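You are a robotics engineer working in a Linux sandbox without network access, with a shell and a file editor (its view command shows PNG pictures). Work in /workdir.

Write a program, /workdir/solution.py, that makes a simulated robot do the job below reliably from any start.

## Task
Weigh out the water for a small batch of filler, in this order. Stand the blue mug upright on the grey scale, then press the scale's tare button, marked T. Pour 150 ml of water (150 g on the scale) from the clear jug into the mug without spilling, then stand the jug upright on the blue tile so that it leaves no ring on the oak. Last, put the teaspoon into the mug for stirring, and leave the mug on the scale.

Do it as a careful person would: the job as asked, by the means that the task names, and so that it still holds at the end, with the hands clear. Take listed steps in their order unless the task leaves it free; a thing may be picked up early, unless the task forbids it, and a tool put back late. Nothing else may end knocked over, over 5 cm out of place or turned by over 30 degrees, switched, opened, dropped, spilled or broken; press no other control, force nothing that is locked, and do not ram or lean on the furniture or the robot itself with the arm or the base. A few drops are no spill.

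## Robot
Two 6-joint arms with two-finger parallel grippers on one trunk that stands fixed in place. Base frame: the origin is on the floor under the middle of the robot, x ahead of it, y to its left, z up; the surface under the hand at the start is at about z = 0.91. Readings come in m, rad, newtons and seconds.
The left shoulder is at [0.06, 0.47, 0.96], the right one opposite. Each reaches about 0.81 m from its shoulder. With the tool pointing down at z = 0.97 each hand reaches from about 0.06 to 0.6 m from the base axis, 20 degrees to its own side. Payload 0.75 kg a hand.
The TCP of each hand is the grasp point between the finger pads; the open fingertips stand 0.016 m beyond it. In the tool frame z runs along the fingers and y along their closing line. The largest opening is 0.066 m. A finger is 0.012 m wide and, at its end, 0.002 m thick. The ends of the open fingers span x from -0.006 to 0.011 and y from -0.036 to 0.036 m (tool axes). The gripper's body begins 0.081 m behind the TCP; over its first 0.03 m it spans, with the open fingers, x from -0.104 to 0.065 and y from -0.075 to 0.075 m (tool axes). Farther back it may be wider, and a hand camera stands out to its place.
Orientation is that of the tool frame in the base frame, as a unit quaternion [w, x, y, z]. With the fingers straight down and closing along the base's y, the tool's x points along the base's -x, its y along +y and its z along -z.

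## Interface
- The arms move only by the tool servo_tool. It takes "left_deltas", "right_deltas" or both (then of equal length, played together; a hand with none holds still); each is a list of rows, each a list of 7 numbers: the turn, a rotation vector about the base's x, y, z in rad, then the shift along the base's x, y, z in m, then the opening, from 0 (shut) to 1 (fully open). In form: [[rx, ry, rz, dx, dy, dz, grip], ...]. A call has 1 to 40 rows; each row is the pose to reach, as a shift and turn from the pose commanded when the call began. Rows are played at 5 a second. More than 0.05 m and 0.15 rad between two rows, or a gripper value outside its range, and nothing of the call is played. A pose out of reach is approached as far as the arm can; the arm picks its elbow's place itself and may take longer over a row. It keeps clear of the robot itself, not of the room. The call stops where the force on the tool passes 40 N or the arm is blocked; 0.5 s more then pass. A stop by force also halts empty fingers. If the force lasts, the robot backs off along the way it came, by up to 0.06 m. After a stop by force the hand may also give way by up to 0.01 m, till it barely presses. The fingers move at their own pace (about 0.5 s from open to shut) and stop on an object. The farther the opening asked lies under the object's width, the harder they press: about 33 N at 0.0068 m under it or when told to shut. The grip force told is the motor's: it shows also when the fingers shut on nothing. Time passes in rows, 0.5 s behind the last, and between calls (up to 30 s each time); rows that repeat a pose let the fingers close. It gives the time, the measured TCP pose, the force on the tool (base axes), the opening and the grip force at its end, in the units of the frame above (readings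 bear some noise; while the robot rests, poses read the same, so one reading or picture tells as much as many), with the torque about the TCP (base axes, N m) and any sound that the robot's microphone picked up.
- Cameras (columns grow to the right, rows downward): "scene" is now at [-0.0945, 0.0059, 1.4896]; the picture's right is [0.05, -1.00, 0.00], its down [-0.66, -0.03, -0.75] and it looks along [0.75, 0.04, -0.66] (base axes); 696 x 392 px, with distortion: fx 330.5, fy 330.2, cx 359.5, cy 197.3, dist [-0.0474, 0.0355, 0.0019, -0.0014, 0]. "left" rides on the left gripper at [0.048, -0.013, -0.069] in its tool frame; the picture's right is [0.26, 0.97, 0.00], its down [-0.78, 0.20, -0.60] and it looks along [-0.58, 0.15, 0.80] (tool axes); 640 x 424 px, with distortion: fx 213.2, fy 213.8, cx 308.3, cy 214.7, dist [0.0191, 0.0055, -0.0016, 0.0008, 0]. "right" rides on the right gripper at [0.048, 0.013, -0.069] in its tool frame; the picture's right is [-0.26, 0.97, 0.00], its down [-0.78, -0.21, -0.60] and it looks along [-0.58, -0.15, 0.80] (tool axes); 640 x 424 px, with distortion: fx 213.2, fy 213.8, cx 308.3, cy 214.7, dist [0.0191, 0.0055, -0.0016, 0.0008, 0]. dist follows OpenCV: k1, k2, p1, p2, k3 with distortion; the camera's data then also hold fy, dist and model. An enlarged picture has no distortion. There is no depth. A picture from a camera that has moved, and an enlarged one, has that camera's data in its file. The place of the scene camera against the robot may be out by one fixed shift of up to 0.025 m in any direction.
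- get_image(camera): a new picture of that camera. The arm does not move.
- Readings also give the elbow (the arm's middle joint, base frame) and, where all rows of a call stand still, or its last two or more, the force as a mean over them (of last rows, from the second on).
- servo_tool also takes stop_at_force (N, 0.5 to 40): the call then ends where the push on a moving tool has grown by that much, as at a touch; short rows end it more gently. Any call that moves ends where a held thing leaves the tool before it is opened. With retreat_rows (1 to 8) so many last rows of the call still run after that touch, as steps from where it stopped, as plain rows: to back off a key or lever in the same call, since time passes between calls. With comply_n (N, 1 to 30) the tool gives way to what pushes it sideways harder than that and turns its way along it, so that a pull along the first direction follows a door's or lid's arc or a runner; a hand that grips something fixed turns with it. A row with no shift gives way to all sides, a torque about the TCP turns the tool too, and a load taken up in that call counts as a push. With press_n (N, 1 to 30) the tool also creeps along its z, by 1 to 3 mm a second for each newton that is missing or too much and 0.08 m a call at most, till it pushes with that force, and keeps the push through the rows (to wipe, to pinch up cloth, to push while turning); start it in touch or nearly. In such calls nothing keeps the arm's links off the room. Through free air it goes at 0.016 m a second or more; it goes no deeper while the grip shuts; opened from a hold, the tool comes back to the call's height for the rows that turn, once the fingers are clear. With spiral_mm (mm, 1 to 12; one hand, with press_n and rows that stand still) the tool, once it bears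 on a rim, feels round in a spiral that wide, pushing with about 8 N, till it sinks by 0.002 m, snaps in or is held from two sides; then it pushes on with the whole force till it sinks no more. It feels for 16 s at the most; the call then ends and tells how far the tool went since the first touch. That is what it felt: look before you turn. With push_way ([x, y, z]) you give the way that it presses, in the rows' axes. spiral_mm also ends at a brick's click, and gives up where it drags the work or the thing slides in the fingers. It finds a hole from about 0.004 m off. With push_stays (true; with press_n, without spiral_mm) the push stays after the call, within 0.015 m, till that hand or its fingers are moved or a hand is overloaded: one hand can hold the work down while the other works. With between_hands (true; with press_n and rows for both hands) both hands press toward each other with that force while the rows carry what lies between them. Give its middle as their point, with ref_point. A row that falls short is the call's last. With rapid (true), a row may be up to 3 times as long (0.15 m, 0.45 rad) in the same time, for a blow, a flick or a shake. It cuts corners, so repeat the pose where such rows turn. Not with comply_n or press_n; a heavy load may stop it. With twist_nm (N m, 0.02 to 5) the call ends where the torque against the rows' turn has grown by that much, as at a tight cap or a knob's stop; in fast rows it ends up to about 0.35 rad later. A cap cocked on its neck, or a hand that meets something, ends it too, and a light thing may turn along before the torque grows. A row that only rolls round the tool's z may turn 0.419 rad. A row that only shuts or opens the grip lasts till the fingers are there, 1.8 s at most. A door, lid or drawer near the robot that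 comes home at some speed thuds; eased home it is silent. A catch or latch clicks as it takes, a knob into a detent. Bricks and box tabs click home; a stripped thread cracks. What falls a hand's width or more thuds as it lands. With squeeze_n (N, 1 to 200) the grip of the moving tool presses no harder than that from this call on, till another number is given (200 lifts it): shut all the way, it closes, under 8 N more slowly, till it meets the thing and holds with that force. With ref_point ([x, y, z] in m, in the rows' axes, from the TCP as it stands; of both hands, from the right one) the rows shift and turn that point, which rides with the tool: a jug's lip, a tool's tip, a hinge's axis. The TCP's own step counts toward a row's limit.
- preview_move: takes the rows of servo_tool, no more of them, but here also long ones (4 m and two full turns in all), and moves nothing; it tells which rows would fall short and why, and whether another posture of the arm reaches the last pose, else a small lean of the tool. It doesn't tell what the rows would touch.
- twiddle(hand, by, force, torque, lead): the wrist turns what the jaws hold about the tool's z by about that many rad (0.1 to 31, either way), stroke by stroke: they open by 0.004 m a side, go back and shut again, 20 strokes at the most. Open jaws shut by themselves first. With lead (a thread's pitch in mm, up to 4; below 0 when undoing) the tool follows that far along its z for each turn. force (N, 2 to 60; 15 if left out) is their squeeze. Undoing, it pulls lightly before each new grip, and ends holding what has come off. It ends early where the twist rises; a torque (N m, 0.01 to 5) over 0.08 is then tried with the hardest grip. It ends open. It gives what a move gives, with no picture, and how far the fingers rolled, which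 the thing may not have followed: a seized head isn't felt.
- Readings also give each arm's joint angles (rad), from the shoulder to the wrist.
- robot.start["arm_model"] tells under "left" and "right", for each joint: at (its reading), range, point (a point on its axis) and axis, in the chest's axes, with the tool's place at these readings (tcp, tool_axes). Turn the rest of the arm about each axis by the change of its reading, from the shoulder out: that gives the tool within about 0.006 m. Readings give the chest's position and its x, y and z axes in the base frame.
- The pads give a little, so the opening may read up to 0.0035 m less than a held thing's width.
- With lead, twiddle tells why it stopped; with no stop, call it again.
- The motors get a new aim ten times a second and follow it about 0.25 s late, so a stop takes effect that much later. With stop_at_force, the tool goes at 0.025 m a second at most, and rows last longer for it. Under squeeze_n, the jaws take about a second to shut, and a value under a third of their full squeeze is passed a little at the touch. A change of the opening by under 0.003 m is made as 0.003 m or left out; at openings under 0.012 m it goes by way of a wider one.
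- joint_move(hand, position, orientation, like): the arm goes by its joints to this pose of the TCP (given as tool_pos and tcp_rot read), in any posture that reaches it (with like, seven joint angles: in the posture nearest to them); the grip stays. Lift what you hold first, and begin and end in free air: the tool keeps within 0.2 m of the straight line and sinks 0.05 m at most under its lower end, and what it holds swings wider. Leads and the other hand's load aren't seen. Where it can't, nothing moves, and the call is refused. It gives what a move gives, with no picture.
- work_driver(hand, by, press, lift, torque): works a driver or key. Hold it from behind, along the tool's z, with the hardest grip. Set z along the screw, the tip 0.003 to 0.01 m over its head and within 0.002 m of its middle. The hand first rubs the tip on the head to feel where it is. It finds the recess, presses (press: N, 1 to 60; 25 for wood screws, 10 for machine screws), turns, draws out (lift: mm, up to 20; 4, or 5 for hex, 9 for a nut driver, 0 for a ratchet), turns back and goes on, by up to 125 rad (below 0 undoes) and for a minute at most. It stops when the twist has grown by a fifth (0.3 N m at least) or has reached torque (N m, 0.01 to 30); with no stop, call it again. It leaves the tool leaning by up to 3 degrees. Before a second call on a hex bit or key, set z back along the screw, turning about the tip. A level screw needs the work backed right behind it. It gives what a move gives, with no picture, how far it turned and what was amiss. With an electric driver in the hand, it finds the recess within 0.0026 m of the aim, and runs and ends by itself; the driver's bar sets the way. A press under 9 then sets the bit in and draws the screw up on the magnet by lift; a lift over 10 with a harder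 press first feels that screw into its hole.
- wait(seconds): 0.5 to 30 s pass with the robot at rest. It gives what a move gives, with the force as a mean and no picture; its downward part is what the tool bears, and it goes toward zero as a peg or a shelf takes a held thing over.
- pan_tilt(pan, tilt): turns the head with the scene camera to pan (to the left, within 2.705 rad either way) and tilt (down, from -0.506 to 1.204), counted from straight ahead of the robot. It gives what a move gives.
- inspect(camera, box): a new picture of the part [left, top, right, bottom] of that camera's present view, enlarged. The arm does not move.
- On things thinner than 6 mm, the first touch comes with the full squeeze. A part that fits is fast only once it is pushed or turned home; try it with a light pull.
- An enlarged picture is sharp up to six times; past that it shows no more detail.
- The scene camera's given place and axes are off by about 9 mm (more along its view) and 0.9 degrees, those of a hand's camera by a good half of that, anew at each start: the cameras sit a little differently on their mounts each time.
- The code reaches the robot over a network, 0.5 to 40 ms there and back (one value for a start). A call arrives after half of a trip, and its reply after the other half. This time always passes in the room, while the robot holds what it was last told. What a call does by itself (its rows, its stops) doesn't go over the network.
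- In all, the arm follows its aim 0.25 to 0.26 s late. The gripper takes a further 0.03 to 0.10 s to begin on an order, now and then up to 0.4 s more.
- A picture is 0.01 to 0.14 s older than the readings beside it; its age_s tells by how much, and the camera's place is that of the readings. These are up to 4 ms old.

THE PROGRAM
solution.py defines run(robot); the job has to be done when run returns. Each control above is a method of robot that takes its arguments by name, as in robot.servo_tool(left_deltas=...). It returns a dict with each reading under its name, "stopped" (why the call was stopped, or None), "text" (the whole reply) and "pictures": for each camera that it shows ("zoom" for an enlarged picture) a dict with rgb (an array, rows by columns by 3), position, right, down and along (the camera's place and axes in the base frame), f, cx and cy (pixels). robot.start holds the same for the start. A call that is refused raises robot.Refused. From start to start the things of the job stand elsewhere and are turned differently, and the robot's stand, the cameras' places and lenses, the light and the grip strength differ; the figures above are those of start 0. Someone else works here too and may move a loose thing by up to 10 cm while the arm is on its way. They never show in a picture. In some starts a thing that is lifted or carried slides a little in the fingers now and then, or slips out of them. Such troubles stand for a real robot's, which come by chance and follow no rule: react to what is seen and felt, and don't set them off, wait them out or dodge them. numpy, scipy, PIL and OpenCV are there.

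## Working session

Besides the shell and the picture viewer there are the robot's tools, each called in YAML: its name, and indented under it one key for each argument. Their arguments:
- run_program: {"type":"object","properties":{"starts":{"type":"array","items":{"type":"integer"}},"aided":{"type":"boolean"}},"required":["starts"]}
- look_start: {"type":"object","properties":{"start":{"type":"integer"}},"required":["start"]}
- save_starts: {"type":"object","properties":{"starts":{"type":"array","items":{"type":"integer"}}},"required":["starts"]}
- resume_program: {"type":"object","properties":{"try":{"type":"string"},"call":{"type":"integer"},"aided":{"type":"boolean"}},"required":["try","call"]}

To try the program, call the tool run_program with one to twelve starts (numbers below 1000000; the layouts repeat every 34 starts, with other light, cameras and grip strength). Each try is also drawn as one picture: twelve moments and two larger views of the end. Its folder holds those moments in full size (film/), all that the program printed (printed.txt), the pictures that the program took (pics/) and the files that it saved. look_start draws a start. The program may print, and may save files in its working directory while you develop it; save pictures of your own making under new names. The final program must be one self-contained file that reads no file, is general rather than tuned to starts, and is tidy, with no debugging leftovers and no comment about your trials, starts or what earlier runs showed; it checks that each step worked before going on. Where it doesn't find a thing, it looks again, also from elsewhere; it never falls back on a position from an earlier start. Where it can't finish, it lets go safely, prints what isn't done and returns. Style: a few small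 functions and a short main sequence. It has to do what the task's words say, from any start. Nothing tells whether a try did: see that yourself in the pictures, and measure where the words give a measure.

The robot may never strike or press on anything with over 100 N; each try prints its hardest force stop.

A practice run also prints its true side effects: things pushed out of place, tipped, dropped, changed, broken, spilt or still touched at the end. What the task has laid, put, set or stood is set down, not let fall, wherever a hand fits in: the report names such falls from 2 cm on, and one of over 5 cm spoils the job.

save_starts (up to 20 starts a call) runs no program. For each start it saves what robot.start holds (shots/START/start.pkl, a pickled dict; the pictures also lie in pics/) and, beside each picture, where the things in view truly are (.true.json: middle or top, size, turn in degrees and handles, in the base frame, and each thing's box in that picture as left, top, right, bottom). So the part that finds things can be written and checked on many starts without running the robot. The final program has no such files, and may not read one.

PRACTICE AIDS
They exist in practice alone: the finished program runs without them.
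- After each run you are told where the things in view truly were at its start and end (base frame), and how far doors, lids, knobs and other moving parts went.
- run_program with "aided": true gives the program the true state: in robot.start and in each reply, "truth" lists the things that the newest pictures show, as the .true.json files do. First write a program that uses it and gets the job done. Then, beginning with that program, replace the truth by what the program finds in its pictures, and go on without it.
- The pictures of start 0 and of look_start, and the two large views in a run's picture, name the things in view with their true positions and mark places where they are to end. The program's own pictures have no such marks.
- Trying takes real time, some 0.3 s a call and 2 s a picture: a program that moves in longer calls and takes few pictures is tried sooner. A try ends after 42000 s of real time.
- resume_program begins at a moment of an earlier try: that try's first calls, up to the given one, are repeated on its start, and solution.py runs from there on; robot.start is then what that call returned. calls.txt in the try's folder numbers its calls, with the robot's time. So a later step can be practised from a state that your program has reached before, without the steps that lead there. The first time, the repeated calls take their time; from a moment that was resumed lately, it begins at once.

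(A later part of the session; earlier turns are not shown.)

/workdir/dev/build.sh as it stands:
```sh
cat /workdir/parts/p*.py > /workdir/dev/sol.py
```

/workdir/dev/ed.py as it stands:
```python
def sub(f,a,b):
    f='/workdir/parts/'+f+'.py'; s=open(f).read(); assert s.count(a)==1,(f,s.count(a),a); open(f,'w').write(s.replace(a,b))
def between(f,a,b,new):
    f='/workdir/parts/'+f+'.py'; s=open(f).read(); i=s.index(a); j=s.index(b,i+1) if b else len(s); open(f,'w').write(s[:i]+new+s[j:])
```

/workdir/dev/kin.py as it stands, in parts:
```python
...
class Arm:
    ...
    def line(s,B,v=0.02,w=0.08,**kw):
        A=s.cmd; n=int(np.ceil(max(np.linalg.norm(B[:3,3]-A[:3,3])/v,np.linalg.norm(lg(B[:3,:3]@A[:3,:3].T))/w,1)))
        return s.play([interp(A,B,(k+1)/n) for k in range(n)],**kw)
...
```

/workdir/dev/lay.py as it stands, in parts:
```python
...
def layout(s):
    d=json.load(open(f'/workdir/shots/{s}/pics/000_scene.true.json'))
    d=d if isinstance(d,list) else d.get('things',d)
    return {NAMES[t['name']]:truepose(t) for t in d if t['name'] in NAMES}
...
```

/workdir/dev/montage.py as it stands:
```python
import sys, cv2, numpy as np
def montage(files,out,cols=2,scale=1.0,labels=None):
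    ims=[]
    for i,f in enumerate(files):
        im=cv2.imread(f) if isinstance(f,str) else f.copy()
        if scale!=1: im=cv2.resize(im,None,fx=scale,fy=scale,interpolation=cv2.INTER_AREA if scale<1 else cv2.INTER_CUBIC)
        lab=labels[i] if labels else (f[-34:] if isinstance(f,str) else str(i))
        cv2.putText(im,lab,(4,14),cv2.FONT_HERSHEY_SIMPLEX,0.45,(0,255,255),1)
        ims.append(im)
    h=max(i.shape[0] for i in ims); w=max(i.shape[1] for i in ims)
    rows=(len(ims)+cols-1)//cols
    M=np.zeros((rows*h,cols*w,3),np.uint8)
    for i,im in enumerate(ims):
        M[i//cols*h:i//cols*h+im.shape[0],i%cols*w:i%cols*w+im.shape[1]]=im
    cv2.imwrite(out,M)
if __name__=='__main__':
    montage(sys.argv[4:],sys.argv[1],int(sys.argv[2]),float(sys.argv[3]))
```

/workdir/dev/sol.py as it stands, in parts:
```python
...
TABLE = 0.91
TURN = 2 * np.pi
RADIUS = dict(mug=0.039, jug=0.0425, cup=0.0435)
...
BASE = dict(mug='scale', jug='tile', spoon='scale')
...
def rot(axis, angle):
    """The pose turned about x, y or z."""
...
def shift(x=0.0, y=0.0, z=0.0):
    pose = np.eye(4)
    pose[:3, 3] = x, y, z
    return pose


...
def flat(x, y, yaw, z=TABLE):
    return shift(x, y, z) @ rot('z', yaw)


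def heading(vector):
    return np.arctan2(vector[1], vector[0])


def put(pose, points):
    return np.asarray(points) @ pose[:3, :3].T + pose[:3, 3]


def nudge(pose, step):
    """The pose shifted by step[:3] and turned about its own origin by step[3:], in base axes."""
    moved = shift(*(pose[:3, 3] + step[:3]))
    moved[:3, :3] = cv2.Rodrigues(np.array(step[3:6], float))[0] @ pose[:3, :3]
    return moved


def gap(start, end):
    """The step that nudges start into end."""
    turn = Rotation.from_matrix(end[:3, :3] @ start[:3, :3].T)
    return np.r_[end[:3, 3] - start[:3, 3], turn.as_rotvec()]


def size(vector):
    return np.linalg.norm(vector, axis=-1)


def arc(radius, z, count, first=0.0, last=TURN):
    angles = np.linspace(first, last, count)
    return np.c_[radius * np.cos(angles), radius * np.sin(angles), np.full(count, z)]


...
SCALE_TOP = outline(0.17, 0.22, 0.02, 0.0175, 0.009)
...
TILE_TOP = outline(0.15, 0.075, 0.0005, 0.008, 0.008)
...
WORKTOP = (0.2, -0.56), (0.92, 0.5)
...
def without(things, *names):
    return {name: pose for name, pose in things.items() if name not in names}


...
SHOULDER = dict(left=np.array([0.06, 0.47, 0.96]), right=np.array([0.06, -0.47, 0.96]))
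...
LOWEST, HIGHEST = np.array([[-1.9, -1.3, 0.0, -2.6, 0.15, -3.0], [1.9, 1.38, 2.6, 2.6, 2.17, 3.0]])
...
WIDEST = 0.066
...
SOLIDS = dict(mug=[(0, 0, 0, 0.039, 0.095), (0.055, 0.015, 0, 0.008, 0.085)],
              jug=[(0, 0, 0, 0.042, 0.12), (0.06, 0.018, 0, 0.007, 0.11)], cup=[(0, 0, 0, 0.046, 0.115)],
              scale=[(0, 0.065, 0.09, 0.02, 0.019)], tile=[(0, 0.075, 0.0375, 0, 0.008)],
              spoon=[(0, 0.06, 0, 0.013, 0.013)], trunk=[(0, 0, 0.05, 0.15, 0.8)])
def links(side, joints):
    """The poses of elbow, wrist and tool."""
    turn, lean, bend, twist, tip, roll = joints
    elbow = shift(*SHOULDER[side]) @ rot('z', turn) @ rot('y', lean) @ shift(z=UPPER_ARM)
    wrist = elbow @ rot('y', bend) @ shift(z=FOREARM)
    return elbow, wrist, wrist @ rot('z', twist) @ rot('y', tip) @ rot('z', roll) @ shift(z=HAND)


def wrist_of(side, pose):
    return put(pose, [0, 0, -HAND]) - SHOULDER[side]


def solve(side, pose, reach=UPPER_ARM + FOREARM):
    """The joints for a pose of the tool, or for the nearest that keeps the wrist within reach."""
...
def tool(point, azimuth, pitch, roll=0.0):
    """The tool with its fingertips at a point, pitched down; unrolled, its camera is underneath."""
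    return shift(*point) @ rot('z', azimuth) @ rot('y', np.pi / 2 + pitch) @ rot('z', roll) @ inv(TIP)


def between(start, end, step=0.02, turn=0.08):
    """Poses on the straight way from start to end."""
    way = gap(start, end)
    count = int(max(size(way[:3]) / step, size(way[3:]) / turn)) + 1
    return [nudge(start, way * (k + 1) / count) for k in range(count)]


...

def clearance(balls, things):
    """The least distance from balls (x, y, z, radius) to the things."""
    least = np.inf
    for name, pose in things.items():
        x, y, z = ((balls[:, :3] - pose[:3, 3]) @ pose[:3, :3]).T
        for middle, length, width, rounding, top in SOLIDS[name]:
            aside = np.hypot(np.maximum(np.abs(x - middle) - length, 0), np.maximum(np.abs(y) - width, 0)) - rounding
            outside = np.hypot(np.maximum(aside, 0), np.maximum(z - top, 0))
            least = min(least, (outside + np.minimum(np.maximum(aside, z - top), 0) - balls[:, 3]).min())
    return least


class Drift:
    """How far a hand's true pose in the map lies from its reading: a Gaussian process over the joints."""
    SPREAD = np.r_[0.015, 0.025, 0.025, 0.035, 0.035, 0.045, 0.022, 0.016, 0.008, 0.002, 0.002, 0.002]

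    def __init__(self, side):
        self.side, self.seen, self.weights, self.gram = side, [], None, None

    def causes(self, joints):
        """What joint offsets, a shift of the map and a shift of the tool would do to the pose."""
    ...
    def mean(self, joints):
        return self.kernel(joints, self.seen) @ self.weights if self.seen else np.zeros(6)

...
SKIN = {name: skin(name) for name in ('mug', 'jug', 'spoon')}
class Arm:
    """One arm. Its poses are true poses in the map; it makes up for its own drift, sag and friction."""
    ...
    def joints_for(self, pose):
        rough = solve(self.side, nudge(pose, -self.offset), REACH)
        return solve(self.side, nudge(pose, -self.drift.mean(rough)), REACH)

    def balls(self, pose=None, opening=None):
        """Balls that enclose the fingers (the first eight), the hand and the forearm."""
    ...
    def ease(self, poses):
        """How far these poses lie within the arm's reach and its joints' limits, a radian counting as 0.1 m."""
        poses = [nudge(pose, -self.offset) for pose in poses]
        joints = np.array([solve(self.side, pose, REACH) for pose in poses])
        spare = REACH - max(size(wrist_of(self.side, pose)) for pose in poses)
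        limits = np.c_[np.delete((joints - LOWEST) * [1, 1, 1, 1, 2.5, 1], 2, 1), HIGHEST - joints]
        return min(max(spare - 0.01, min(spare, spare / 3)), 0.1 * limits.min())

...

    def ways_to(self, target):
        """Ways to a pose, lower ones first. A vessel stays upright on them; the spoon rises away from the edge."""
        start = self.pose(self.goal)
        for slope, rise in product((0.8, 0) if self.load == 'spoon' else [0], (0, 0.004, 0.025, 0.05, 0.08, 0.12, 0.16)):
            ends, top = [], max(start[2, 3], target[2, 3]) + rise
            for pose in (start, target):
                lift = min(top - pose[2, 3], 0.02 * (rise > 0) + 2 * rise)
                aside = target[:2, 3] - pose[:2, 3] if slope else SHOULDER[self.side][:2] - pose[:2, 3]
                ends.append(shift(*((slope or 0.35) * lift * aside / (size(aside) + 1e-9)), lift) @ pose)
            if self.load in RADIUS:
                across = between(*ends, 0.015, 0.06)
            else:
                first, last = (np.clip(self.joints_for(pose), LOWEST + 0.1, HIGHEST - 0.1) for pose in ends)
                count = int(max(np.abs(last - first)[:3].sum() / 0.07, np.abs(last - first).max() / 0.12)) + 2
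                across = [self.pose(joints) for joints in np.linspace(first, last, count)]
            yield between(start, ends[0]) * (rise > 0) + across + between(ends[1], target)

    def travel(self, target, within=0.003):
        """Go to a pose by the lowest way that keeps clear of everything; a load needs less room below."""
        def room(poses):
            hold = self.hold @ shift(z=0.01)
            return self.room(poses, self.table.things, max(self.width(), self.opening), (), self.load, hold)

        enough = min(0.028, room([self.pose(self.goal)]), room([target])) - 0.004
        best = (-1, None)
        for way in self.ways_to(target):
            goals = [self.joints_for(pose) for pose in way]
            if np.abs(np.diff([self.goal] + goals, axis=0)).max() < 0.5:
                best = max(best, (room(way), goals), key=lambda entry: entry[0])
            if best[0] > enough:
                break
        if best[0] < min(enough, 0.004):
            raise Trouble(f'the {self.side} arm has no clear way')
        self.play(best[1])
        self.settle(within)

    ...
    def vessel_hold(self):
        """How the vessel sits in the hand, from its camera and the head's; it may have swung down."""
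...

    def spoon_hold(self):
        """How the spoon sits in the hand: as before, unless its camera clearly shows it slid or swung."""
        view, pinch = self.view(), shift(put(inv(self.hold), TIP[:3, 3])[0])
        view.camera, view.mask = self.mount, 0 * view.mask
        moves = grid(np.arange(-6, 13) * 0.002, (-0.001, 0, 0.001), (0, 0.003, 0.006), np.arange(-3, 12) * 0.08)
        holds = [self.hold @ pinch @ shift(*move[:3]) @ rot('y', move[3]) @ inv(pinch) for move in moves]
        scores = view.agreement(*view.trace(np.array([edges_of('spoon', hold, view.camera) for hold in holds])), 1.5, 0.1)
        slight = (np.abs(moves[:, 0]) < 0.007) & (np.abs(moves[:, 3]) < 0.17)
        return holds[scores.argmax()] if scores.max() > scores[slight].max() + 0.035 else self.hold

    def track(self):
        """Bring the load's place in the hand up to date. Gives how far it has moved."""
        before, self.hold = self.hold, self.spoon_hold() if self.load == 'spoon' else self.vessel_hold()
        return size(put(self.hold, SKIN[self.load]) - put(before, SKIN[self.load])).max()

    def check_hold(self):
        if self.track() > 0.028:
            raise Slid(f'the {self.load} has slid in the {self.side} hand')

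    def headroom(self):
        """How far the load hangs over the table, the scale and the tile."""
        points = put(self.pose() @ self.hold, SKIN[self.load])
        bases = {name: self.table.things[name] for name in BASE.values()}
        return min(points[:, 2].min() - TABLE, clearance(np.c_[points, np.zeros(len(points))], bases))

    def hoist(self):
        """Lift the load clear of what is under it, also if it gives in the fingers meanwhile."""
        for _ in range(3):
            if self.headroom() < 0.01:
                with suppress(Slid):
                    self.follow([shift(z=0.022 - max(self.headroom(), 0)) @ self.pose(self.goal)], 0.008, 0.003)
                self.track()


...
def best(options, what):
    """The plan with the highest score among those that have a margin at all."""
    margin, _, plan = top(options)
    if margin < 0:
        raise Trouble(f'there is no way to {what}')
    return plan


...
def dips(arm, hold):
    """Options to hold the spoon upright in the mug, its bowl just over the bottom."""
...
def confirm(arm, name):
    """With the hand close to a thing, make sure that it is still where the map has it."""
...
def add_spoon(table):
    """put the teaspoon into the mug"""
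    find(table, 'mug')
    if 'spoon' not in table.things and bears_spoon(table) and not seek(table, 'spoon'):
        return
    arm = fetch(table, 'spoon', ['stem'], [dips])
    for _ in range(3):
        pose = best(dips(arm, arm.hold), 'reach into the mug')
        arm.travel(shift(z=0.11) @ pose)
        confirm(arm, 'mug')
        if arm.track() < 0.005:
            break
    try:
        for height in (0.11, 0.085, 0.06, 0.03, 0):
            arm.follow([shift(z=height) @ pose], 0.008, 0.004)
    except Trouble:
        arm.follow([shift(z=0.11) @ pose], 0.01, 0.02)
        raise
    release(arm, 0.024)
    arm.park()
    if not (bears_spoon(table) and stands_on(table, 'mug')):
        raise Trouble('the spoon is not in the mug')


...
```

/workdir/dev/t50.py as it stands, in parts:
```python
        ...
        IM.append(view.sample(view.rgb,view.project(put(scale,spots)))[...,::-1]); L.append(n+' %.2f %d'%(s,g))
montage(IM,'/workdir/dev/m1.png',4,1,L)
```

```bash
cd /workdir && cat dev/t18.py | cut -c1-200; cat dev/fake.py | cut -c1-200 | head -60; grep -n "WORKTOP" parts/p3.py | head -2; cat dev/lay.py | head -20 | cut -c1-200
```

```text
import sys; sys.path.insert(0,'/workdir/dev')
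from sol import *
import sol, time, pickle
from lay import layout
class Dummy(Arm):
    def __init__(s,side,table):
        s.side,s.table=side,table; s.drift,s.offset=Drift(side),np.zeros(6); s.load=None; s.hold=np.eye(4)
class Tb: pass
def pit(P): return np.degrees(np.arcsin(-P[2,2]))
def one(s):
    t=Tb(); t.things=T=layout(s); T['cup']=flat(T['scale'][0,3]+0.19,T['scale'][1,3]-0.09,0); t.arms=A=L,R=Dummy('left',t),Dummy('right',t); t0=time.time(); out='%2d'%s
    t.wide=Tb(); t.wide.camera=shift(-.09,0,1.49)
    for a in A: a.mount=shift(.048,0,-.069)
    def fetch(name,kinds,uses):
        nonlocal out
        m,_,p=top(grips(A,name,kinds,uses)); out+=' | %s %2.0f'%(name,1000*max(m,0))
        if m<0.01 and name in HANDLE:
            arm=min(A,key=lambda a:size(T[name][:3,3]-SHOULDER[a.side])); pl=handy_places(arm,name); u=lambda a,h:islice((e for e in placings(a,name,h,pl,'table') if e[0]>.002),6)
            m,_,q=top(grips([arm],name,['rim','far rim'],[u])); out+=' turn %2.0f'%(1000*max(m,0))
            if q: out+=' p%2.0f'%pit(q[1]); T[name]=top(u(arm,inv(q[1])))[2]; m,_,p=top(grips(A,name,kinds,uses)); out+=' -> %2.0f'%(1000*max(m,0))
        if p: out+=' %s p%2.0f%s'%(p[0].side[0],pit(p[1]),'h' if p[2]==0.06 else '')
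        return p[0],inv(p[1])
    try:
        a,h=fetch('mug',['rim','handle'],[scale_places]); T['mug']=top(scale_places(a,h))[2]
        m,_,p=top(presses(A,T)); out+=' | tare %2.0f %s p%2.0f'%(1000*m,p[0].side[0],pit(p[1]))
        a,h=fetch('jug',['handle'],[pours,tile_places]); a.hold=h; pl=top(tile_places(a,h))[2]; start=T.pop('jug')@inv(h); a.pose=lambda:start; t.blind=lambda c:0
        m,me,(way,lip,lo)=top(watched_pours(a)); out+=' lip %.1f %2.0f %2.0f %s'%(lip,1000*m,1000*me,'' if lo is None else 'LOOK'); T['jug']=pl
        a,h=fetch('spoon',['stem'],[dips]); out+=' p%2.0f'%pit(top(dips(a,h))[2])
    except TypeError: out+=' FAIL'
    print(out,'%.0fs'%(time.time()-t0),flush=True)
if __name__=='__main__':
    from multiprocessing import Pool
    Pool(2).map(one,range(20),1)
import numpy as np, cv2, pickle, glob
RUNS=sorted(glob.glob('/workdir/runs/00[78]_start*'),key=lambda r:int(r.split('start')[1]))
class Fake:
    Refused=RuntimeError
    def __init__(s,run):
        s.D=D=pickle.load(open(run+'/data.pkl','rb')); s.start=D['start']; s.name=run.split('start')[1]; p=s.p=D['scene']
        s.truth={t['name']:t for t in D['end']}
        s.k=4; s.F=p['f']*s.k; s.C=np.array([p['cx'],p['cy']])*s.k; W,H=696*s.k,392*s.k
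        K=np.array([[p['f'],0,p['cx']],[0,p['fy'],p['cy']],[0,0,1]]); N=np.array([[s.F,0,s.C[0]],[0,s.F,s.C[1]],[0,0,1]])
        s.big=cv2.remap(p['rgb'],*cv2.initUndistortRectifyMap(K,p['dist'],None,N,(W,H),cv2.CV_32FC1),cv2.INTER_CUBIC)
        for z in D['tiles']:
            a=s.F/z['f']; A=np.array([[a,0,s.C[0]-a*z['cx']],[0,a,s.C[1]-a*z['cy']]])
            m=cv2.warpAffine(np.full(z['rgb'].shape[:2],255,np.uint8),A,(W,H))==255
            s.big[m]=cv2.warpAffine(z['rgb'],A,(W,H),flags=cv2.INTER_CUBIC,borderMode=cv2.BORDER_REPLICATE)[m]
        s.count=0
    def pan_tilt(s,**k): return s.start
    def get_image(s,camera): return dict(pictures={'scene':s.p})
    def inspect(s,camera,box):
        s.count+=1
        l,t,r,b=box; k=min(696/(r-l),390/(b-t)); f=s.p['f']*k; c=np.array([347.5,194.5])-(np.array([l+r,t+b])/2-[s.p['cx'],s.p['cy']])*k
        a=f/s.F; src=s.big if a>0.7 else cv2.GaussianBlur(s.big,(0,0),0.4/a)
        im=cv2.warpAffine(src,np.array([[a,0,c[0]-a*s.C[0]],[0,a,c[1]-a*s.C[1]]]),(696,390),flags=cv2.INTER_CUBIC)
        z={q:s.p[q] for q in('position','right','down','along')}; z.update(f=f,cx=c[0],cy=c[1],rgb=im)
        return dict(pictures={'zoom':z})
4:WORKTOP = (0.2, -0.56), (0.92, 0.5)
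189:        overview = eye.zoom(grid(*zip(*WORKTOP), [TABLE, TABLE + 0.1]), name)
import sys; sys.path.insert(0,'/workdir/dev')
import json,glob,numpy as np
from vis import truepose
NAMES={'mug':'mug','batch scale':'scale','gauging jug':'jug','navy wall tile':'tile','teaspoon':'spoon'}
def layout(s):
    d=json.load(open(f'/workdir/shots/{s}/pics/000_scene.true.json'))
    d=d if isinstance(d,list) else d.get('things',d)
    return {NAMES[t['name']]:truepose(t) for t in d if t['name'] in NAMES}
if __name__=='__main__':
    for s in range(20):
        L=layout(s); print(s,' '.join('%s(%.2f %.2f %4d)'%(k,*L[k][:2,3],np.degrees(np.arctan2(L[k][1,0],L[k][0,0]))) for k in('mug','scale','jug','tile','spoon') if k in L))
```

```bash
cd /workdir && cat runs/03[4-9]_*/printed.txt | grep -v "^Done\|^ \|Trace" | sed -E 's/(left|right)/X/; s/stopped in row [0-9]+.*/stopped/' | sort | uniq -c | sort -rn | head -20; ls -d runs/03[4-9]_* | wc -l; python dev/lay.py
```

```text
     12 Trying to stand the mug on the scale: the mug is no longer where it was.
      7 Trying to stand the mug on the scale: there is no way to take the mug.
      6 Trying to stand the mug on the scale: the mug was not found.
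      6 Trying to put the teaspoon into the mug: the X arm was stopped
      6 Trying to pour the water: the X arm was stopped
      4 Trying to put the teaspoon into the mug: the spoon is no longer where it was.
      3 Trying to stand the mug on the scale: the mug has slid in the X hand.
      3 Trying to stand the mug on the scale: the handle of the mug points elsewhere.
      2 {'back': 0.01, 'step': 1.4, 'fast': 1}
      2 {'back': 0, 'step': 2.2, 'fast': 1}
      2 {'back': 0, 'step': 1.4, 'fast': 1}
      2 {'back': 0, 'step': 0.9, 'fast': 1}
      2 {'back': -0.008, 'step': 1.4, 'fast': 1}
      2 sol.Trouble: the scale can't be read
      2 Trying to put the teaspoon into the mug: the spoon has slipped out of the X hand.
      2 Trying to pour the water: the handle of the jug points elsewhere.
      2 Not done: stand the mug on the scale; tare the scale; pour the water; stand the jug on the tile; put the teaspoon into the mug
      1 {'back': 0.01, 'step': 1.4, 'fast': 0}
      1 {'back': 0, 'step': 1.4, 'fast': 0}
      1 stop at 146 rate 10.6 wait -0.12
55
0 mug(0.47 -0.31  163) scale(0.54 -0.04  100) jug(0.41 0.19 -172) tile(0.63 0.23   17) spoon(0.32 -0.02  156)
1 mug(0.73 -0.33  -58) scale(0.65 -0.11  -82) jug(0.49 0.12  154) tile(0.74 0.16  -83) spoon(0.44 -0.23 -125)
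2 mug(0.40 -0.12    1) scale(0.54 0.10 -172) jug(0.42 0.36  119) tile(0.63 0.31 -140) spoon(0.28 0.07  -68)
3 mug(0.50 -0.20 -142) scale(0.58 0.01  -90) jug(0.44 0.21 -123) tile(0.68 0.25  -96) spoon(0.34 -0.09  -54)
4 mug(0.60 -0.26   90) scale(0.65 -0.01   -6) jug(0.53 0.30  152) tile(0.72 0.35  -38) spoon(0.45 0.07  -69)
5 mug(0.41 -0.19 -171) scale(0.58 0.01  -90) jug(0.55 0.20 -129) tile(0.66 0.34 -172) spoon(0.36 -0.05   51)
6 mug(0.33 -0.17  173) scale(0.46 0.10  -90) jug(0.28 0.34  -46) tile(0.54 0.27 -170) spoon(0.30 0.10   76)
7 mug(0.47 -0.26  -44) scale(0.54 -0.00  -89) jug(0.39 0.18  155) tile(0.60 0.27   38) spoon(0.34 0.04   97)
8 mug(0.49 -0.19   86) scale(0.63 0.01  -90) jug(0.45 0.17   52) tile(0.67 0.28  -18) spoon(0.39 -0.03   78)
9 mug(0.55 -0.10    1) scale(0.56 0.09 -158) jug(0.38 0.36   88) tile(0.68 0.33   -4) spoon(0.32 0.06  145)
10 mug(0.54 -0.22 -173) scale(0.54 -0.03  -77) jug(0.41 0.32  105) tile(0.58 0.35   73) spoon(0.31 0.04  175)
11 mug(0.49 -0.15 -171) scale(0.57 0.04  106) jug(0.37 0.24   55) tile(0.69 0.28  -87) spoon(0.34 -0.00  123)
12 mug(0.56 -0.24 -139) scale(0.58 -0.03  163) jug(0.42 0.33  134) tile(0.76 0.26    1) spoon(0.41 -0.07  118)
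13 mug(0.60 -0.35   26) scale(0.54 -0.10    6) jug(0.49 0.18  -31) tile(0.68 0.16 -180) spoon(0.39 -0.17  112)
14 mug(0.38 -0.22 -115) scale(0.53 -0.04    8) jug(0.33 0.15  150) tile(0.61 0.27   88) spoon(0.38 -0.08  -96)
15 mug(0.46 -0.36   90) scale(0.44 -0.09    6) jug(0.34 0.15  -51) tile(0.64 0.17  151) spoon(0.29 -0.16   87)
16 mug(0.52 -0.29  -45) scale(0.54 -0.02  -88) jug(0.43 0.18 -168) tile(0.61 0.21   71) spoon(0.36 -0.22   73)
17 mug(0.66 -0.36   56) scale(0.61 -0.10  -90) jug(0.45 0.09 -165) tile(0.76 0.18  162) spoon(0.45 -0.26 -100)
18 mug(0.61 -0.31  135) scale(0.64 0.05  -20) jug(0.44 0.28   83) tile(0.75 0.33   23) spoon(0.42 0.10   56)
19 mug(0.46 -0.43  116) scale(0.54 -0.17 -104) jug(0.35 0.07   -9) tile(0.64 0.01   -8) spoon(0.33 -0.35  100)
```

```bash
cd /workdir && cp -r parts dev/parts_ctx8 && python - <<'E'
import sys; sys.path.insert(0,'dev')
from ed import *
# clearance split
between('p4','def clearance(balls, things):','class Drift:','''def offsets(points, things):
    """For each solid of the things, how far the points lie beside it and how far above it."""
    for name, pose in things.items():
        x, y, z = np.moveaxis((points - pose[:3, 3]) @ pose[:3, :3], -1, 0)
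        for middle, length, width, rounding, top in SOLIDS[name]:
            yield np.hypot(np.maximum(np.abs(x - middle) - length, 0), np.maximum(np.abs(y) - width, 0)) - rounding, z - top


def clearance(balls, things):
    """The least distance from balls (x, y, z, radius) to the things."""
    distances = [np.hypot(np.maximum(aside, 0), np.maximum(above, 0)) + np.minimum(np.maximum(aside, above), 0)
                 for aside, above in offsets(balls[:, :3], things)]
    return min(((distance - balls[:, 3]).min() for distance in distances), default=np.inf)


def hanging(points, things, margin=0.0):
    """How high the points hang over the table, or over a thing that lies under them or within the margin."""
    drops = [np.where(aside < margin, above, np.inf) for aside, above in offsets(points, things)]
    return np.min(drops + [points[..., 2] - TABLE], axis=0)


''')
between('p5','    def ways_to(self, target):','    def travel(','''    def free_ways(self, target):
        """Ways to a pose by the joints, lower ones first; the spoon rises away from the edge."""
        start = self.pose(self.goal)
        for slope, rise in product((0.8, 0) if self.load else [0], (0, 0.004, 0.025, 0.05, 0.08, 0.12, 0.16)):
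            ends, top = [], max(start[2, 3], target[2, 3]) + rise
            for pose in (start, target):
                lift = min(top - pose[2, 3], 0.02 * (rise > 0) + 2 * rise)
                aside = target[:2, 3] - pose[:2, 3] if slope else SHOULDER[self.side][:2] - pose[:2, 3]
                ends.append(shift(*((slope or 0.35) * lift * aside / (size(aside) + 1e-9)), lift) @ pose)
            first, last = (np.clip(self.joints_for(pose), LOWEST + 0.1, HIGHEST - 0.1) for pose in ends)
            count = int(max(np.abs(last - first)[:3].sum() / 0.07, np.abs(last - first).max() / 0.12)) + 2
            across = [self.pose(joints) for joints in np.linspace(first, last, count)]
            yield between(start, ends[0]) * (rise > 0) + across + between(ends[1], target)

    def low_ways(self, target):
        """Ways for a vessel, upright and just clear of what is below. Those come first on which it could fall least."""
        start, ways = self.pose(self.goal), []
        direct = gap(start, target)
        across = np.cross(direct[:3], [0, 0, 1]) / (size(direct[:2]) + 1e-9)
        for share, bow in product((0.1, 0.5, 0.9), (0, -0.04, 0.04, -0.08, 0.08, -0.13, 0.13, -0.19, 0.19)):
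            via = shift(*(bow * across)) @ nudge(start, share * direct)
            poses = np.array([start] + between(start, via, 0.015, 0.06) + between(via, target, 0.015, 0.06))
            points, index = np.array([put(pose @ self.hold, SKIN[self.load]) for pose in poses]), np.arange(len(poses))
            margin = np.minimum(0.004 + 0.007 * np.minimum(index, index[::-1]), 0.028)
            clear = poses[:, 2, 3] + 0.022 - hanging(points, self.table.things, margin[:, None]).min(1)
            for rise in (0, 0.02, 0.05, 0.1) if bow == 0 or (via @ self.hold)[0, 3] > WORKTOP[0][0] + 0.05 else ():
                needs = np.r_[start[2, 3], clear[1:-1] + rise, target[2, 3]]
                heights = (needs - 0.015 * np.abs(index[:, None] - index)).max(1)
                heights = np.min([heights, needs[0] + 0.025 * index, needs[-1] + 0.025 * index[::-1]], axis=0)
                lifts = heights - poses[:, 2, 3]
                falls = points[..., 2].min(1) + lifts - TABLE
                ways.append((np.maximum(falls - 0.015, 0.007).sum(), [shift(z=lift) @ pose for lift, pose in zip(lifts, poses)]))
        return [way[1:] for _, way in sorted(ways, key=lambda entry: entry[0])]

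''')
sub('p5','''        for way in self.ways_to(target):''','''        for way in self.low_ways(target) if self.load in RADIUS else self.free_ways(target):''')
between('p5','    def spoon_hold(self):','    def check_hold(self):','''    def track(self):
        """Bring a vessel's place in the hand up to date. Gives how far it has moved."""
        if self.load not in RADIUS:
            return 0
        before, self.hold = self.hold, self.vessel_hold()
        return size(put(self.hold, SKIN[self.load]) - put(before, SKIN[self.load])).max()

''')
between('p5','    def headroom(self):','    def hoist(self):','''    def headroom(self):
        """How far the load hangs over the table, the scale and the tile."""
        bases = {name: self.table.things[name] for name in BASE.values()}
        return hanging(put(self.pose() @ self.hold, SKIN[self.load]), bases).min()

''')
between('p7','    for _ in range(3):\n        pose = best(dips(arm','    try:\n        for height in (0.11','''    pose = best(dips(arm, arm.hold), 'reach into the mug')
    arm.travel(shift(z=0.11) @ pose)
    confirm(arm, 'mug')
''')
E
sh dev/build.sh; python dev/lint.py
cat > dev/t60.py <<'E'
"""kinematic dry run of all steps with the real planners; optional mover"""
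import sys; sys.path.insert(0,'/workdir/dev')
import sol, time
from sol import *
from lay import layout
class Tb:
    def update(s,n): return True
    def search(s,n,e): return True
    def blind(s,c): return 0
class Dummy(Arm):
    def __init__(s,side,table):
        s.side,s.table=side,table; s.drift,s.offset=Drift(side),np.zeros(6); s.load=None; s.hold=np.eye(4); s.mount=shift(.048,0,-.069)
        s.goal=solve(side,tool([0.3,0.52*np.sign(SHOULDER[side][1]),1.175],0,1.25)); s.opening=WIDEST
    def reading(s): return links(s.side,s.goal)[2]
    def width(s): return max(s.opening,0.006)
    def play(s,goals,*a,**k):
        if s.load in RADIUS and len(goals)>5 and s.table.note:
            f=[1000*(put(links(s.side,g)[2]@s.hold,SKIN[s.load])[:,2].min()-TABLE) for g in goals]
            s.table.out.append('%s n%d mean %.0f max %.0f'%(s.load,len(f),np.mean(f),max(f))); s.table.falls+=f
            s.table.paths.append((s.load,[links(s.side,g)[2]@s.hold for g in goals],dict(s.table.things)))
        s.goal=goals[-1]
    def travel(s,t,*a):
        s.table.note=True
        try: Arm.travel(s,t,*a)
        finally: s.table.note=False
    def settle(s,*a): pass
    def descend(s,pose,push=0): s.goal=s.joints_for(pose)
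    def look(s): pass
    def track(s): return 0
sol.confirm=lambda *a:[]; sol.spin=lambda v,n,p,*a:p; sol.TARGET=0; sol.read_scale=lambda *a:0; sol.weigh=lambda t:0; sol.bears_spoon=lambda t:True
sol.refine=lambda v,n,p,*a:(p,1)
def overlap(T,name):
    pts=put(T[name],SKIN[name]); return clearance(np.c_[pts,np.zeros(len(pts))],without(T,name))<0.004
def one(job):
    s,seed=job; rng=np.random.default_rng(seed*100+s)
    t=Tb(); t.things=T=layout(s); T['cup']=flat(T['scale'][0,3]+0.19,T['scale'][1,3]-0.09,0)
    if clearance(np.r_[T['cup'][:3,3]+[0,0,.01],.045][None],without(T,'cup'))<0: del T['cup']
    t.arms=[Dummy('left',t),Dummy('right',t)]; t.out=[]; t.falls=[]; t.paths=[]; t.note=False; t.wet=False; t.grams=0; t.zoom=lambda *a:None
    t.wide=Tb(); t.wide.camera=shift(-.09,0,1.49); t0=time.time(); moved=''
    if seed:
        name=sys.argv[2].split(',')[seed%len(sys.argv[2].split(','))]; old=T[name]
        for _ in range(100):
            a=rng.uniform(0,TURN); d=rng.uniform(0.04,0.1); T[name]=shift(d*np.cos(a),d*np.sin(a))@old@rot('z',rng.uniform(-.25,.25))
            if not overlap(T,name) and T[name][0,3]>0.25: break
        moved='%s(%.3f %.3f %.0f)'%(name,*T[name][:2,3],np.degrees(heading(T[name][:,0])))
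    res='ok'
    for step in (stand_mug,tare,pour,stand_jug,add_spoon):
        try: step(t)
        except Trouble as e: res='FAIL %s: %s'%(step.__name__,e); break
    if not seed or res!='ok': print('%2d/%d'%(s,seed),moved,res,' | '.join(t.out) if not seed else '','%.0fs'%(time.time()-t0),flush=True)
    return res=='ok',t.falls,t.paths
if __name__=='__main__':
    from multiprocessing import Pool
    import pickle
    seeds=eval(sys.argv[1]); R=Pool(2).map(one,[(s,k) for k in seeds for s in range(20)],1)
    f=np.concatenate([r[1] for r in R]); print(sum(r[0] for r in R),'of',len(R),'falls mean %.0f >50: %.2f >70: %.2f n %.0f'%(f.mean(),(f>50).mean(),(f>70).mean(),len(f)/len(R)))
    pickle.dump(R,open('/tmp/paths.pkl','wb'))
E
time OMP_NUM_THREADS=1 python dev/t60.py "[0]"
```

```text
unused ['_', '__init__']
undefined []
zoom unused locals {'name'}
1660 lines; longest 130 over 120: 14
 1/0  ok mug n16 mean 22 max 22 | mug n19 mean 36 max 41 | jug n18 mean 73 max 91 | jug n12 mean 32 max 41 3s
 0/0  ok mug n18 mean 34 max 41 | jug n19 mean 30 max 53 | jug n14 mean 34 max 41 4s
 2/0  ok mug n36 mean 22 max 22 | mug n17 mean 37 max 41 | jug n28 mean 27 max 53 | jug n32 mean 32 max 41 7s
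 3/0  ok mug n18 mean 34 max 41 | jug n19 mean 22 max 22 | jug n20 mean 30 max 53 | jug n12 mean 34 max 41 6s
 4/0  ok mug n16 mean 22 max 22 | mug n22 mean 31 max 41 | jug n20 mean 30 max 53 | jug n19 mean 31 max 41 4s
 5/0  ok mug n22 mean 32 max 41 | jug n7 mean 22 max 22 | jug n22 mean 29 max 53 | jug n16 mean 30 max 41 4s
 7/0  ok mug n16 mean 32 max 41 | jug n22 mean 38 max 53 | jug n30 mean 37 max 41 5s
 6/0  ok mug n25 mean 22 max 22 | mug n22 mean 32 max 41 | jug n42 mean 22 max 22 | jug n20 mean 32 max 53 | jug n6 mean 37 max 41 11s
 8/0  ok mug n26 mean 22 max 22 | mug n18 mean 34 max 41 | jug n18 mean 22 max 22 | jug n22 mean 28 max 53 | jug n13 mean 33 max 41 6s
10/0  ok mug n21 mean 36 max 41 | jug n24 mean 29 max 53 | jug n20 mean 30 max 41 3s
 9/0  ok mug n22 mean 22 max 22 | mug n21 mean 33 max 41 | jug n22 mean 32 max 53 | jug n16 mean 30 max 41 5s
11/0  ok mug n13 mean 38 max 41 | jug n26 mean 28 max 53 | jug n12 mean 35 max 41 4s
12/0  ok mug n14 mean 38 max 41 | jug n30 mean 28 max 53 | jug n16 mean 33 max 41 3s
14/0  ok mug n18 mean 38 max 41 | jug n24 mean 30 max 53 | jug n14 mean 34 max 41 4s
13/0  ok mug n19 mean 36 max 41 | jug n32 mean 22 max 22 | jug n20 mean 32 max 53 | jug n12 mean 34 max 41 7s
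16/0  ok mug n16 mean 33 max 41 | jug n20 mean 39 max 53 | jug n38 mean 33 max 41 4s
17/0  ok mug n19 mean 22 max 22 | mug n20 mean 33 max 41 | jug n25 mean 30 max 53 | jug n39 mean 46 max 125 4s
15/0  ok mug n19 mean 35 max 41 | jug n42 mean 22 max 22 | jug n26 mean 27 max 53 | jug n14 mean 32 max 41 13s
18/0  ok mug n22 mean 30 max 41 | jug n18 mean 33 max 53 | jug n14 mean 35 max 41 3s
19/0  ok mug n22 mean 34 max 41 | jug n32 mean 22 max 22 | jug n22 mean 28 max 53 | jug n6 mean 31 max 38 7s
20 of 20 falls mean 31 >50: 0.03 >70: 0.02 n 77
real	0m57.589s
user	1m43.201s
sys	0m3.840s
```

```bash
cd /workdir && cat > dev/t61.py <<'E'
import sys; sys.path.insert(0,'/workdir/dev')
import pickle
from sol import *
from montage import montage
R=pickle.load(open('/tmp/paths.pkl','rb')); ims=[];names=[]
def px(p): return np.int32(np.c_[(0.55-p[...,1].ravel())*450,(0.92-p[...,0].ravel())*450])
for s in eval(sys.argv[1]):
  for name,poses,things in R[s][2]:
    if name!='jug': continue
    im=np.full((330,400,3),255,np.uint8)
    for n,P in things.items():
        pts=put(P,SKIN[n] if n in SKIN else SCALE_TOP if n=='scale' else TILE_TOP if n=='tile' else arc(.044,0,30))
        for p in px(pts): cv2.circle(im,tuple(map(int,p)),1,(0,0,0),-1)
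    for k,P in enumerate(poses):
        h=(P[2,3]-TABLE)/0.1; c=(0,int(200*(1-min(h,1))),int(255*min(h,1)))
        cv2.circle(im,tuple(map(int,px(P[None,:3,3])[0])),18 if k%3==0 or k==len(poses)-1 else 1,c,1)
        if k in(0,len(poses)-1): cv2.line(im,tuple(map(int,px(P[None,:3,3])[0])),tuple(map(int,px(put(P,[[.08,0,0]]))[0])),(255,0,0),2)
    ims.append(im); names.append(str(s))
montage(ims,'dev/m1.png',4,1,names)
E
python dev/t61.py "[0,1,2,7,16,17]"
```

```text
(no output)
```

View /workdir/dev/m1.png

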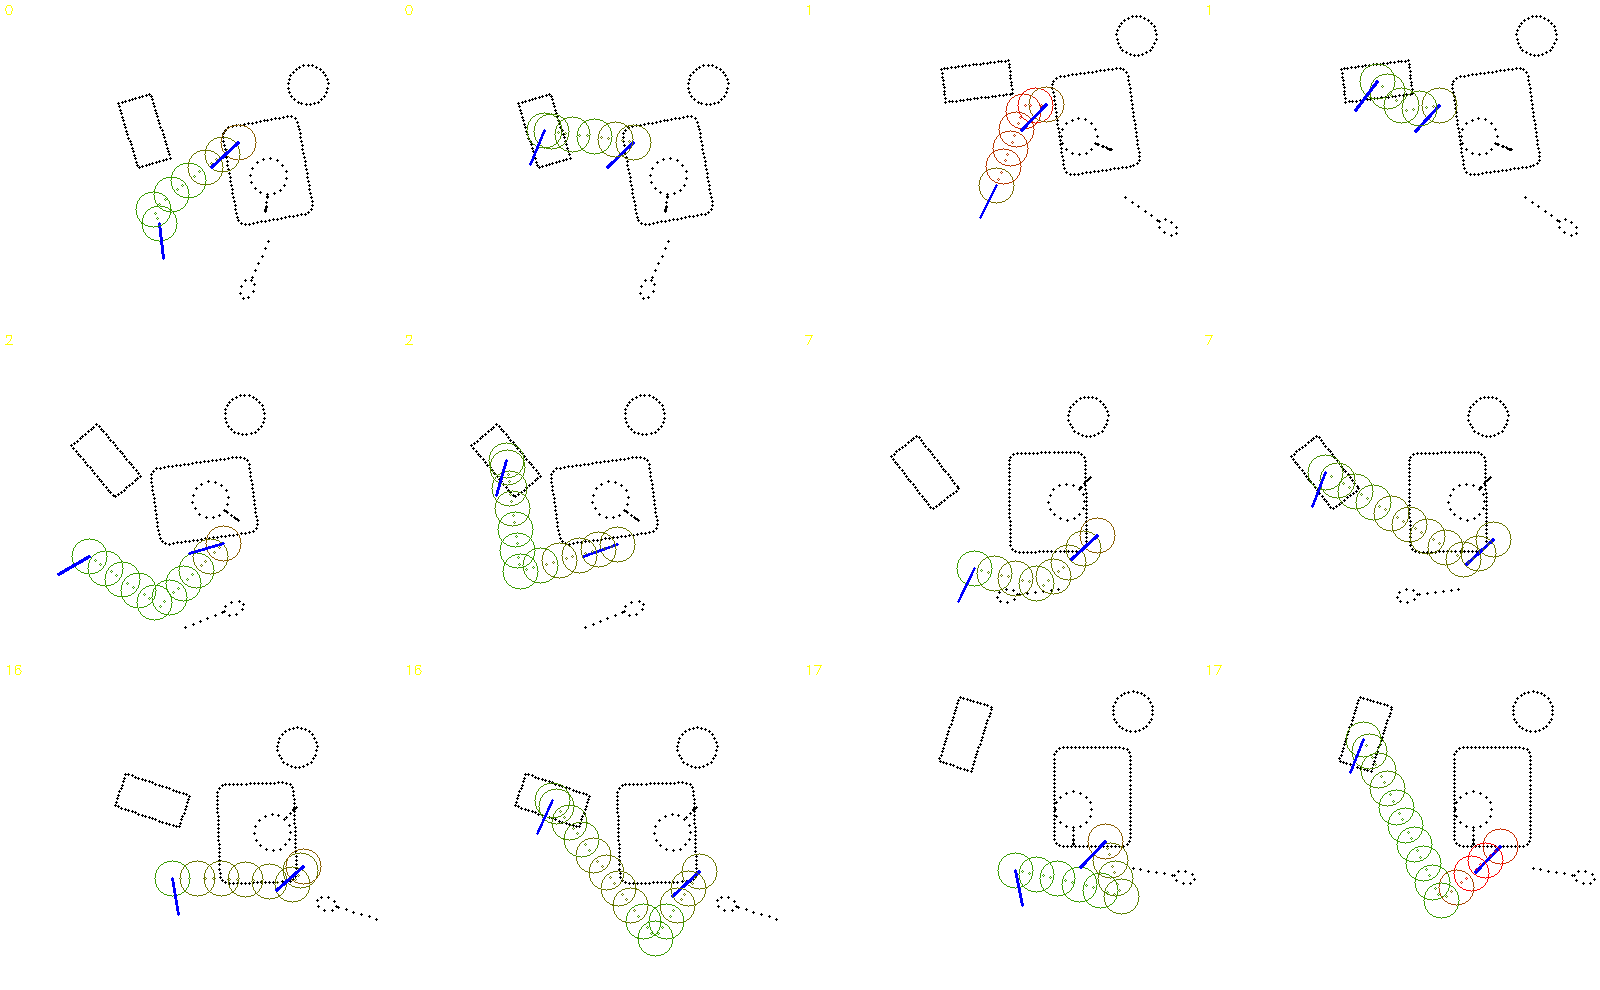

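```bash
cd /workdir && cat > /tmp/t.py <<'E'
import sys; sys.path.insert(0,'/workdir/dev')
import t60
from t60 import *
lw=Arm.low_ways
def low(s,target):
    W=lw(s,target)
    if s.load=='jug':
        room=lambda P:s.room(P,s.table.things,0.006,(),s.load,s.hold@shift(z=.01))
        print('ends',room([s.pose(s.goal)]),room([target]),'ease',s.ease([s.pose(s.goal)]),s.ease([target]))
        print(' '.join('%.0f/%.0f/%.0f'%(1000*room(w),1000*s.ease(w),1000*max(p[2,3]-target[2,3] for p in w)) for w in W[:40]))
    return W
Arm.low_ways=low
one((1,0)); one((17,0))
E
python /tmp/t.py
```

```text
ends 0.03200000000000003 0.012759837313426678 ease 0.049800820143286406 0.012759837313426678
-23/-23/0 -28/-28/0 -22/-22/0 -34/-34/0 -33/-33/0 -38/-38/0 -29/-29/0 -45/-45/0 -51/-51/0 -34/-34/0 -37/-37/0 -35/-35/0 -10/-10/52 -11/-11/52 -12/-12/8 -14/-14/8 -10/-10/8 -21/-21/8 -24/-24/8 -15/-15/8 -26/-26/8 -35/-35/8 -2/-2/72 -2/-2/72 2/2/82 -20/-20/8 -37/-37/8 -30/-30/8 7/7/38 7/7/38 11/11/38 -24/-24/8 9/9/100 13/13/82 13/13/87 13/13/87 2/2/38 -4/-4/38 7/7/38 13/13/82
ends 0.01275983731342679 0.030000000000000034 ease 0.01275983731342679 0.04914927310658535
26/26/13 20/20/13 20/20/13 24/24/13 19/19/13 3/3/13 9/9/13 25/30/13 15/15/13 -6/-6/13 27/27/13 4/4/13 16/16/13 -20/-20/13 -28/-28/13 -3/-3/13 8/8/13 -44/-44/13 -66/-66/13 -74/-74/13 -132/-132/13 -125/-125/13 -88/-88/13 20/20/33 14/14/33 14/14/33 -144/-144/13 13/13/33 2/2/33 18/18/33 4/4/33 24/24/33 -12/-12/33 22/22/33 21/21/33 -33/-33/33 -25/-25/33 -49/-49/33 8/8/33 14/14/63
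 1/0  ok mug n16 mean 22 max 22 | mug n19 mean 36 max 41 | jug n18 mean 73 max 91 | jug n12 mean 32 max 41 3s
ends 0.031999999999999695 0.01778333927696752 ease 0.07203856668620082 0.01778333927696752
-42/18/0 18/18/0 3/18/0 3/18/27 3/18/47 18/18/8 -72/9/72 -42/18/8 3/18/8 10/10/72 -24/10/72 18/18/72 5/5/92 9/9/72 3/6/75 -72/5/92 9/9/82 7/7/82 -24/5/92 10/10/38 5/5/82 5/5/82 6/6/82 6/6/82 5/5/82 15/15/92 9/9/72 0/4/82 1/1/122 0/4/82 5/5/82 5/5/92 3/3/100 0/1/82 0/4/82 -42/14/38 3/3/102 3/9/38 2/2/102 3/3/102
ends 0.01778333927696752 0.030000000000000145 ease 0.01778333927696752 0.04086294096481458
15/22/97 14/21/97 8/8/107 8/16/107 3/3/107 3/11/107 2/11/107 0/5/107 0/4/107 15/22/117 -18/-18/107 0/7/107 -65/-65/107 0/3/107 1/2/107 0/3/107 -12/-12/107 0/1/107 -71/-71/107 -43/-43/107 -121/-121/107 14/21/117 11/19/107 -31/-31/107 11/20/127 12/22/107 -149/-149/107 3/7/127 8/13/127 0/3/127 -65/-65/107 0/1/127 -24/-24/127 -1/-1/127 0/3/127 -3/-3/127 -2/-2/127 -22/-22/127 2/6/127 -149/-149/109
17/0  ok mug n19 mean 22 max 22 | mug n20 mean 33 max 41 | jug n25 mean 30 max 53 | jug n39 mean 46 max 125 5s
```

```bash
cd /workdir && python - <<'E'
import sys; sys.path.insert(0,'dev')
from ed import *
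between('p5','    def low_ways(self, target):','    def travel(','''    def low_ways(self, target):
        """Ways for a vessel, upright and just clear of what is below. Those come first on which it could fall least."""
        start, ways = self.pose(self.goal), []
        direct = gap(start, target)
        across = np.cross(direct[:3], [0, 0, 1]) / (size(direct[:2]) + 1e-9)
        for share, bow in product((0.1, 0.3, 0.5, 0.7, 0.9), (0, -0.04, 0.04, -0.08, 0.08, -0.13, 0.13, -0.19, 0.19)):
            via = shift(*(bow * across)) @ nudge(start, share * direct)
            if bow and (via @ self.hold)[0, 3] < WORKTOP[0][0] + 0.05:
                continue
            poses = np.array([start] + between(start, via, 0.015, 0.06) + between(via, target, 0.015, 0.06))
            points, index = np.array([put(pose @ self.hold, SKIN[self.load]) for pose in poses]), np.arange(len(poses))
            margin = np.minimum(0.004 + 0.007 * np.minimum(index, index[::-1]), 0.028)
            clear = poses[:, 2, 3] + 0.022 - hanging(points, self.table.things, margin[:, None]).min(1)
            for rise, slope in product((0, 0.02, 0.05, 0.1), (0.015, 0.003)):
                needs = np.r_[start[2, 3], clear[1:-1] + rise, target[2, 3]]
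                heights = (needs - slope * np.abs(index[:, None] - index)).max(1)
                lifts = np.min([heights, needs[0] + 0.025 * index, needs[-1] + 0.025 * index[::-1]], 0) - poses[:, 2, 3]
                falls = points[..., 2].min(1) + lifts - TABLE
                ways.append((np.maximum(falls - 0.015, 0.007).sum(), poses + lifts[:, None, None] * (shift(z=1) - np.eye(4))))
        return [way[1:] for _, way in sorted(ways, key=lambda entry: entry[0])]

''')
E
sh dev/build.sh; time OMP_NUM_THREADS=1 python dev/t60.py "[0]" | sort -n | cut -c1-150
```

```text
 0/0  ok mug n18 mean 34 max 41 | jug n19 mean 30 max 53 | jug n13 mean 35 max 41 4s
 1/0  ok mug n16 mean 22 max 22 | mug n19 mean 36 max 41 | jug n17 mean 73 max 91 | jug n12 mean 32 max 41 3s
 2/0  ok mug n36 mean 22 max 22 | mug n17 mean 37 max 41 | jug n25 mean 27 max 53 | jug n32 mean 30 max 41 7s
 3/0  ok mug n17 mean 34 max 41 | jug n19 mean 22 max 22 | jug n19 mean 30 max 53 | jug n12 mean 34 max 41 5s
 4/0  ok mug n16 mean 22 max 22 | mug n22 mean 31 max 41 | jug n20 mean 30 max 53 | jug n19 mean 31 max 41 4s
 5/0  ok mug n19 mean 34 max 41 | jug n7 mean 22 max 22 | jug n22 mean 27 max 53 | jug n16 mean 30 max 41 4s
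 6/0  ok mug n25 mean 22 max 22 | mug n22 mean 32 max 41 | jug n42 mean 22 max 22 | jug n19 mean 32 max 53 | jug n6 mean 37 max 41 11s
 7/0  ok mug n16 mean 32 max 41 | jug n21 mean 39 max 53 | jug n30 mean 37 max 41 5s
 8/0  ok mug n26 mean 22 max 22 | mug n19 mean 32 max 41 | jug n18 mean 22 max 22 | jug n22 mean 28 max 53 | jug n13 mean 33 max 41 6s
 9/0  ok mug n22 mean 22 max 22 | mug n19 mean 33 max 41 | jug n22 mean 32 max 53 | jug n15 mean 30 max 41 5s
10/0  ok mug n21 mean 34 max 41 | jug n24 mean 29 max 53 | jug n20 mean 30 max 41 4s
11/0  ok mug n13 mean 38 max 41 | jug n26 mean 28 max 53 | jug n12 mean 35 max 41 4s
12/0  ok mug n14 mean 38 max 41 | jug n30 mean 28 max 53 | jug n16 mean 33 max 41 3s
13/0  ok mug n19 mean 36 max 41 | jug n32 mean 22 max 22 | jug n20 mean 32 max 53 | jug n12 mean 34 max 41 7s
14/0  ok mug n18 mean 38 max 41 | jug n23 mean 30 max 53 | jug n14 mean 34 max 41 5s
15/0  ok mug n19 mean 35 max 41 | jug n42 mean 22 max 22 | jug n26 mean 27 max 53 | jug n15 mean 30 max 41 14s
16/0  ok mug n16 mean 32 max 41 | jug n20 mean 39 max 53 | jug n36 mean 34 max 41 4s
17/0  ok mug n19 mean 22 max 22 | mug n20 mean 33 max 41 | jug n23 mean 28 max 53 | jug n39 mean 46 max 125 4s
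18/0  ok mug n22 mean 30 max 41 | jug n18 mean 33 max 53 | jug n14 mean 35 max 41 3s
19/0  ok mug n22 mean 34 max 41 | jug n32 mean 22 max 22 | jug n19 mean 28 max 53 | jug n6 mean 31 max 38 8s
20 of 20 falls mean 31 >50: 0.03 >70: 0.02 n 76
real	1m0.389s
user	1m47.304s
sys	0m3.609s
```

```bash
cd /workdir && cat > /tmp/t.py <<'E'
import sys; sys.path.insert(0,'/workdir/dev')
import t60
from t60 import *
np.set_printoptions(precision=2,suppress=True,linewidth=200)
lw=Arm.low_ways
def low(s,target):
    W=lw(s,target)
    if s.load=='jug' and not hasattr(s,'x'):
        s.x=1
        print(np.array([np.r_[s.joints_for(p),size(wrist_of(s.side,p)),p[:3,3],100*s.ease([p])] for p in W[0][::2]]))
    return W
Arm.low_ways=low
one((1,0))
E
python /tmp/t.py
```

```text
[[-0.8   0.26  1.82  1.68  0.3  -1.84  0.37  0.46  0.14  1.02  3.79]
 [-0.73  0.3   1.76  1.72  0.21 -1.82  0.39  0.48  0.15  1.02  1.49]
 [-0.67  0.36  1.69  1.73  0.12 -1.79  0.4   0.51  0.15  1.02 -0.71]
 [-0.63  0.43  1.59  1.41  0.06 -1.43  0.43  0.53  0.14  1.02 -2.37]
 [-0.62  0.51  1.45  0.15  0.05 -0.15  0.45  0.56  0.12  1.02 -2.41]
 [-0.61  0.61  1.31 -0.34  0.11  0.35  0.48  0.58  0.1   1.02 -0.92]
 [-0.6   0.7   1.14 -0.42  0.2   0.45  0.51  0.6   0.08  1.03  1.28]
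 [-0.59  0.8   0.91 -0.39  0.33  0.43  0.54  0.62  0.06  1.04  4.58]
 [-0.59  0.95  0.62 -0.36  0.49  0.4   0.58  0.65  0.04  1.05  1.28]]
 1/0  ok mug n16 mean 22 max 22 | mug n19 mean 36 max 41 | jug n17 mean 73 max 91 | jug n12 mean 32 max 41 3s
```

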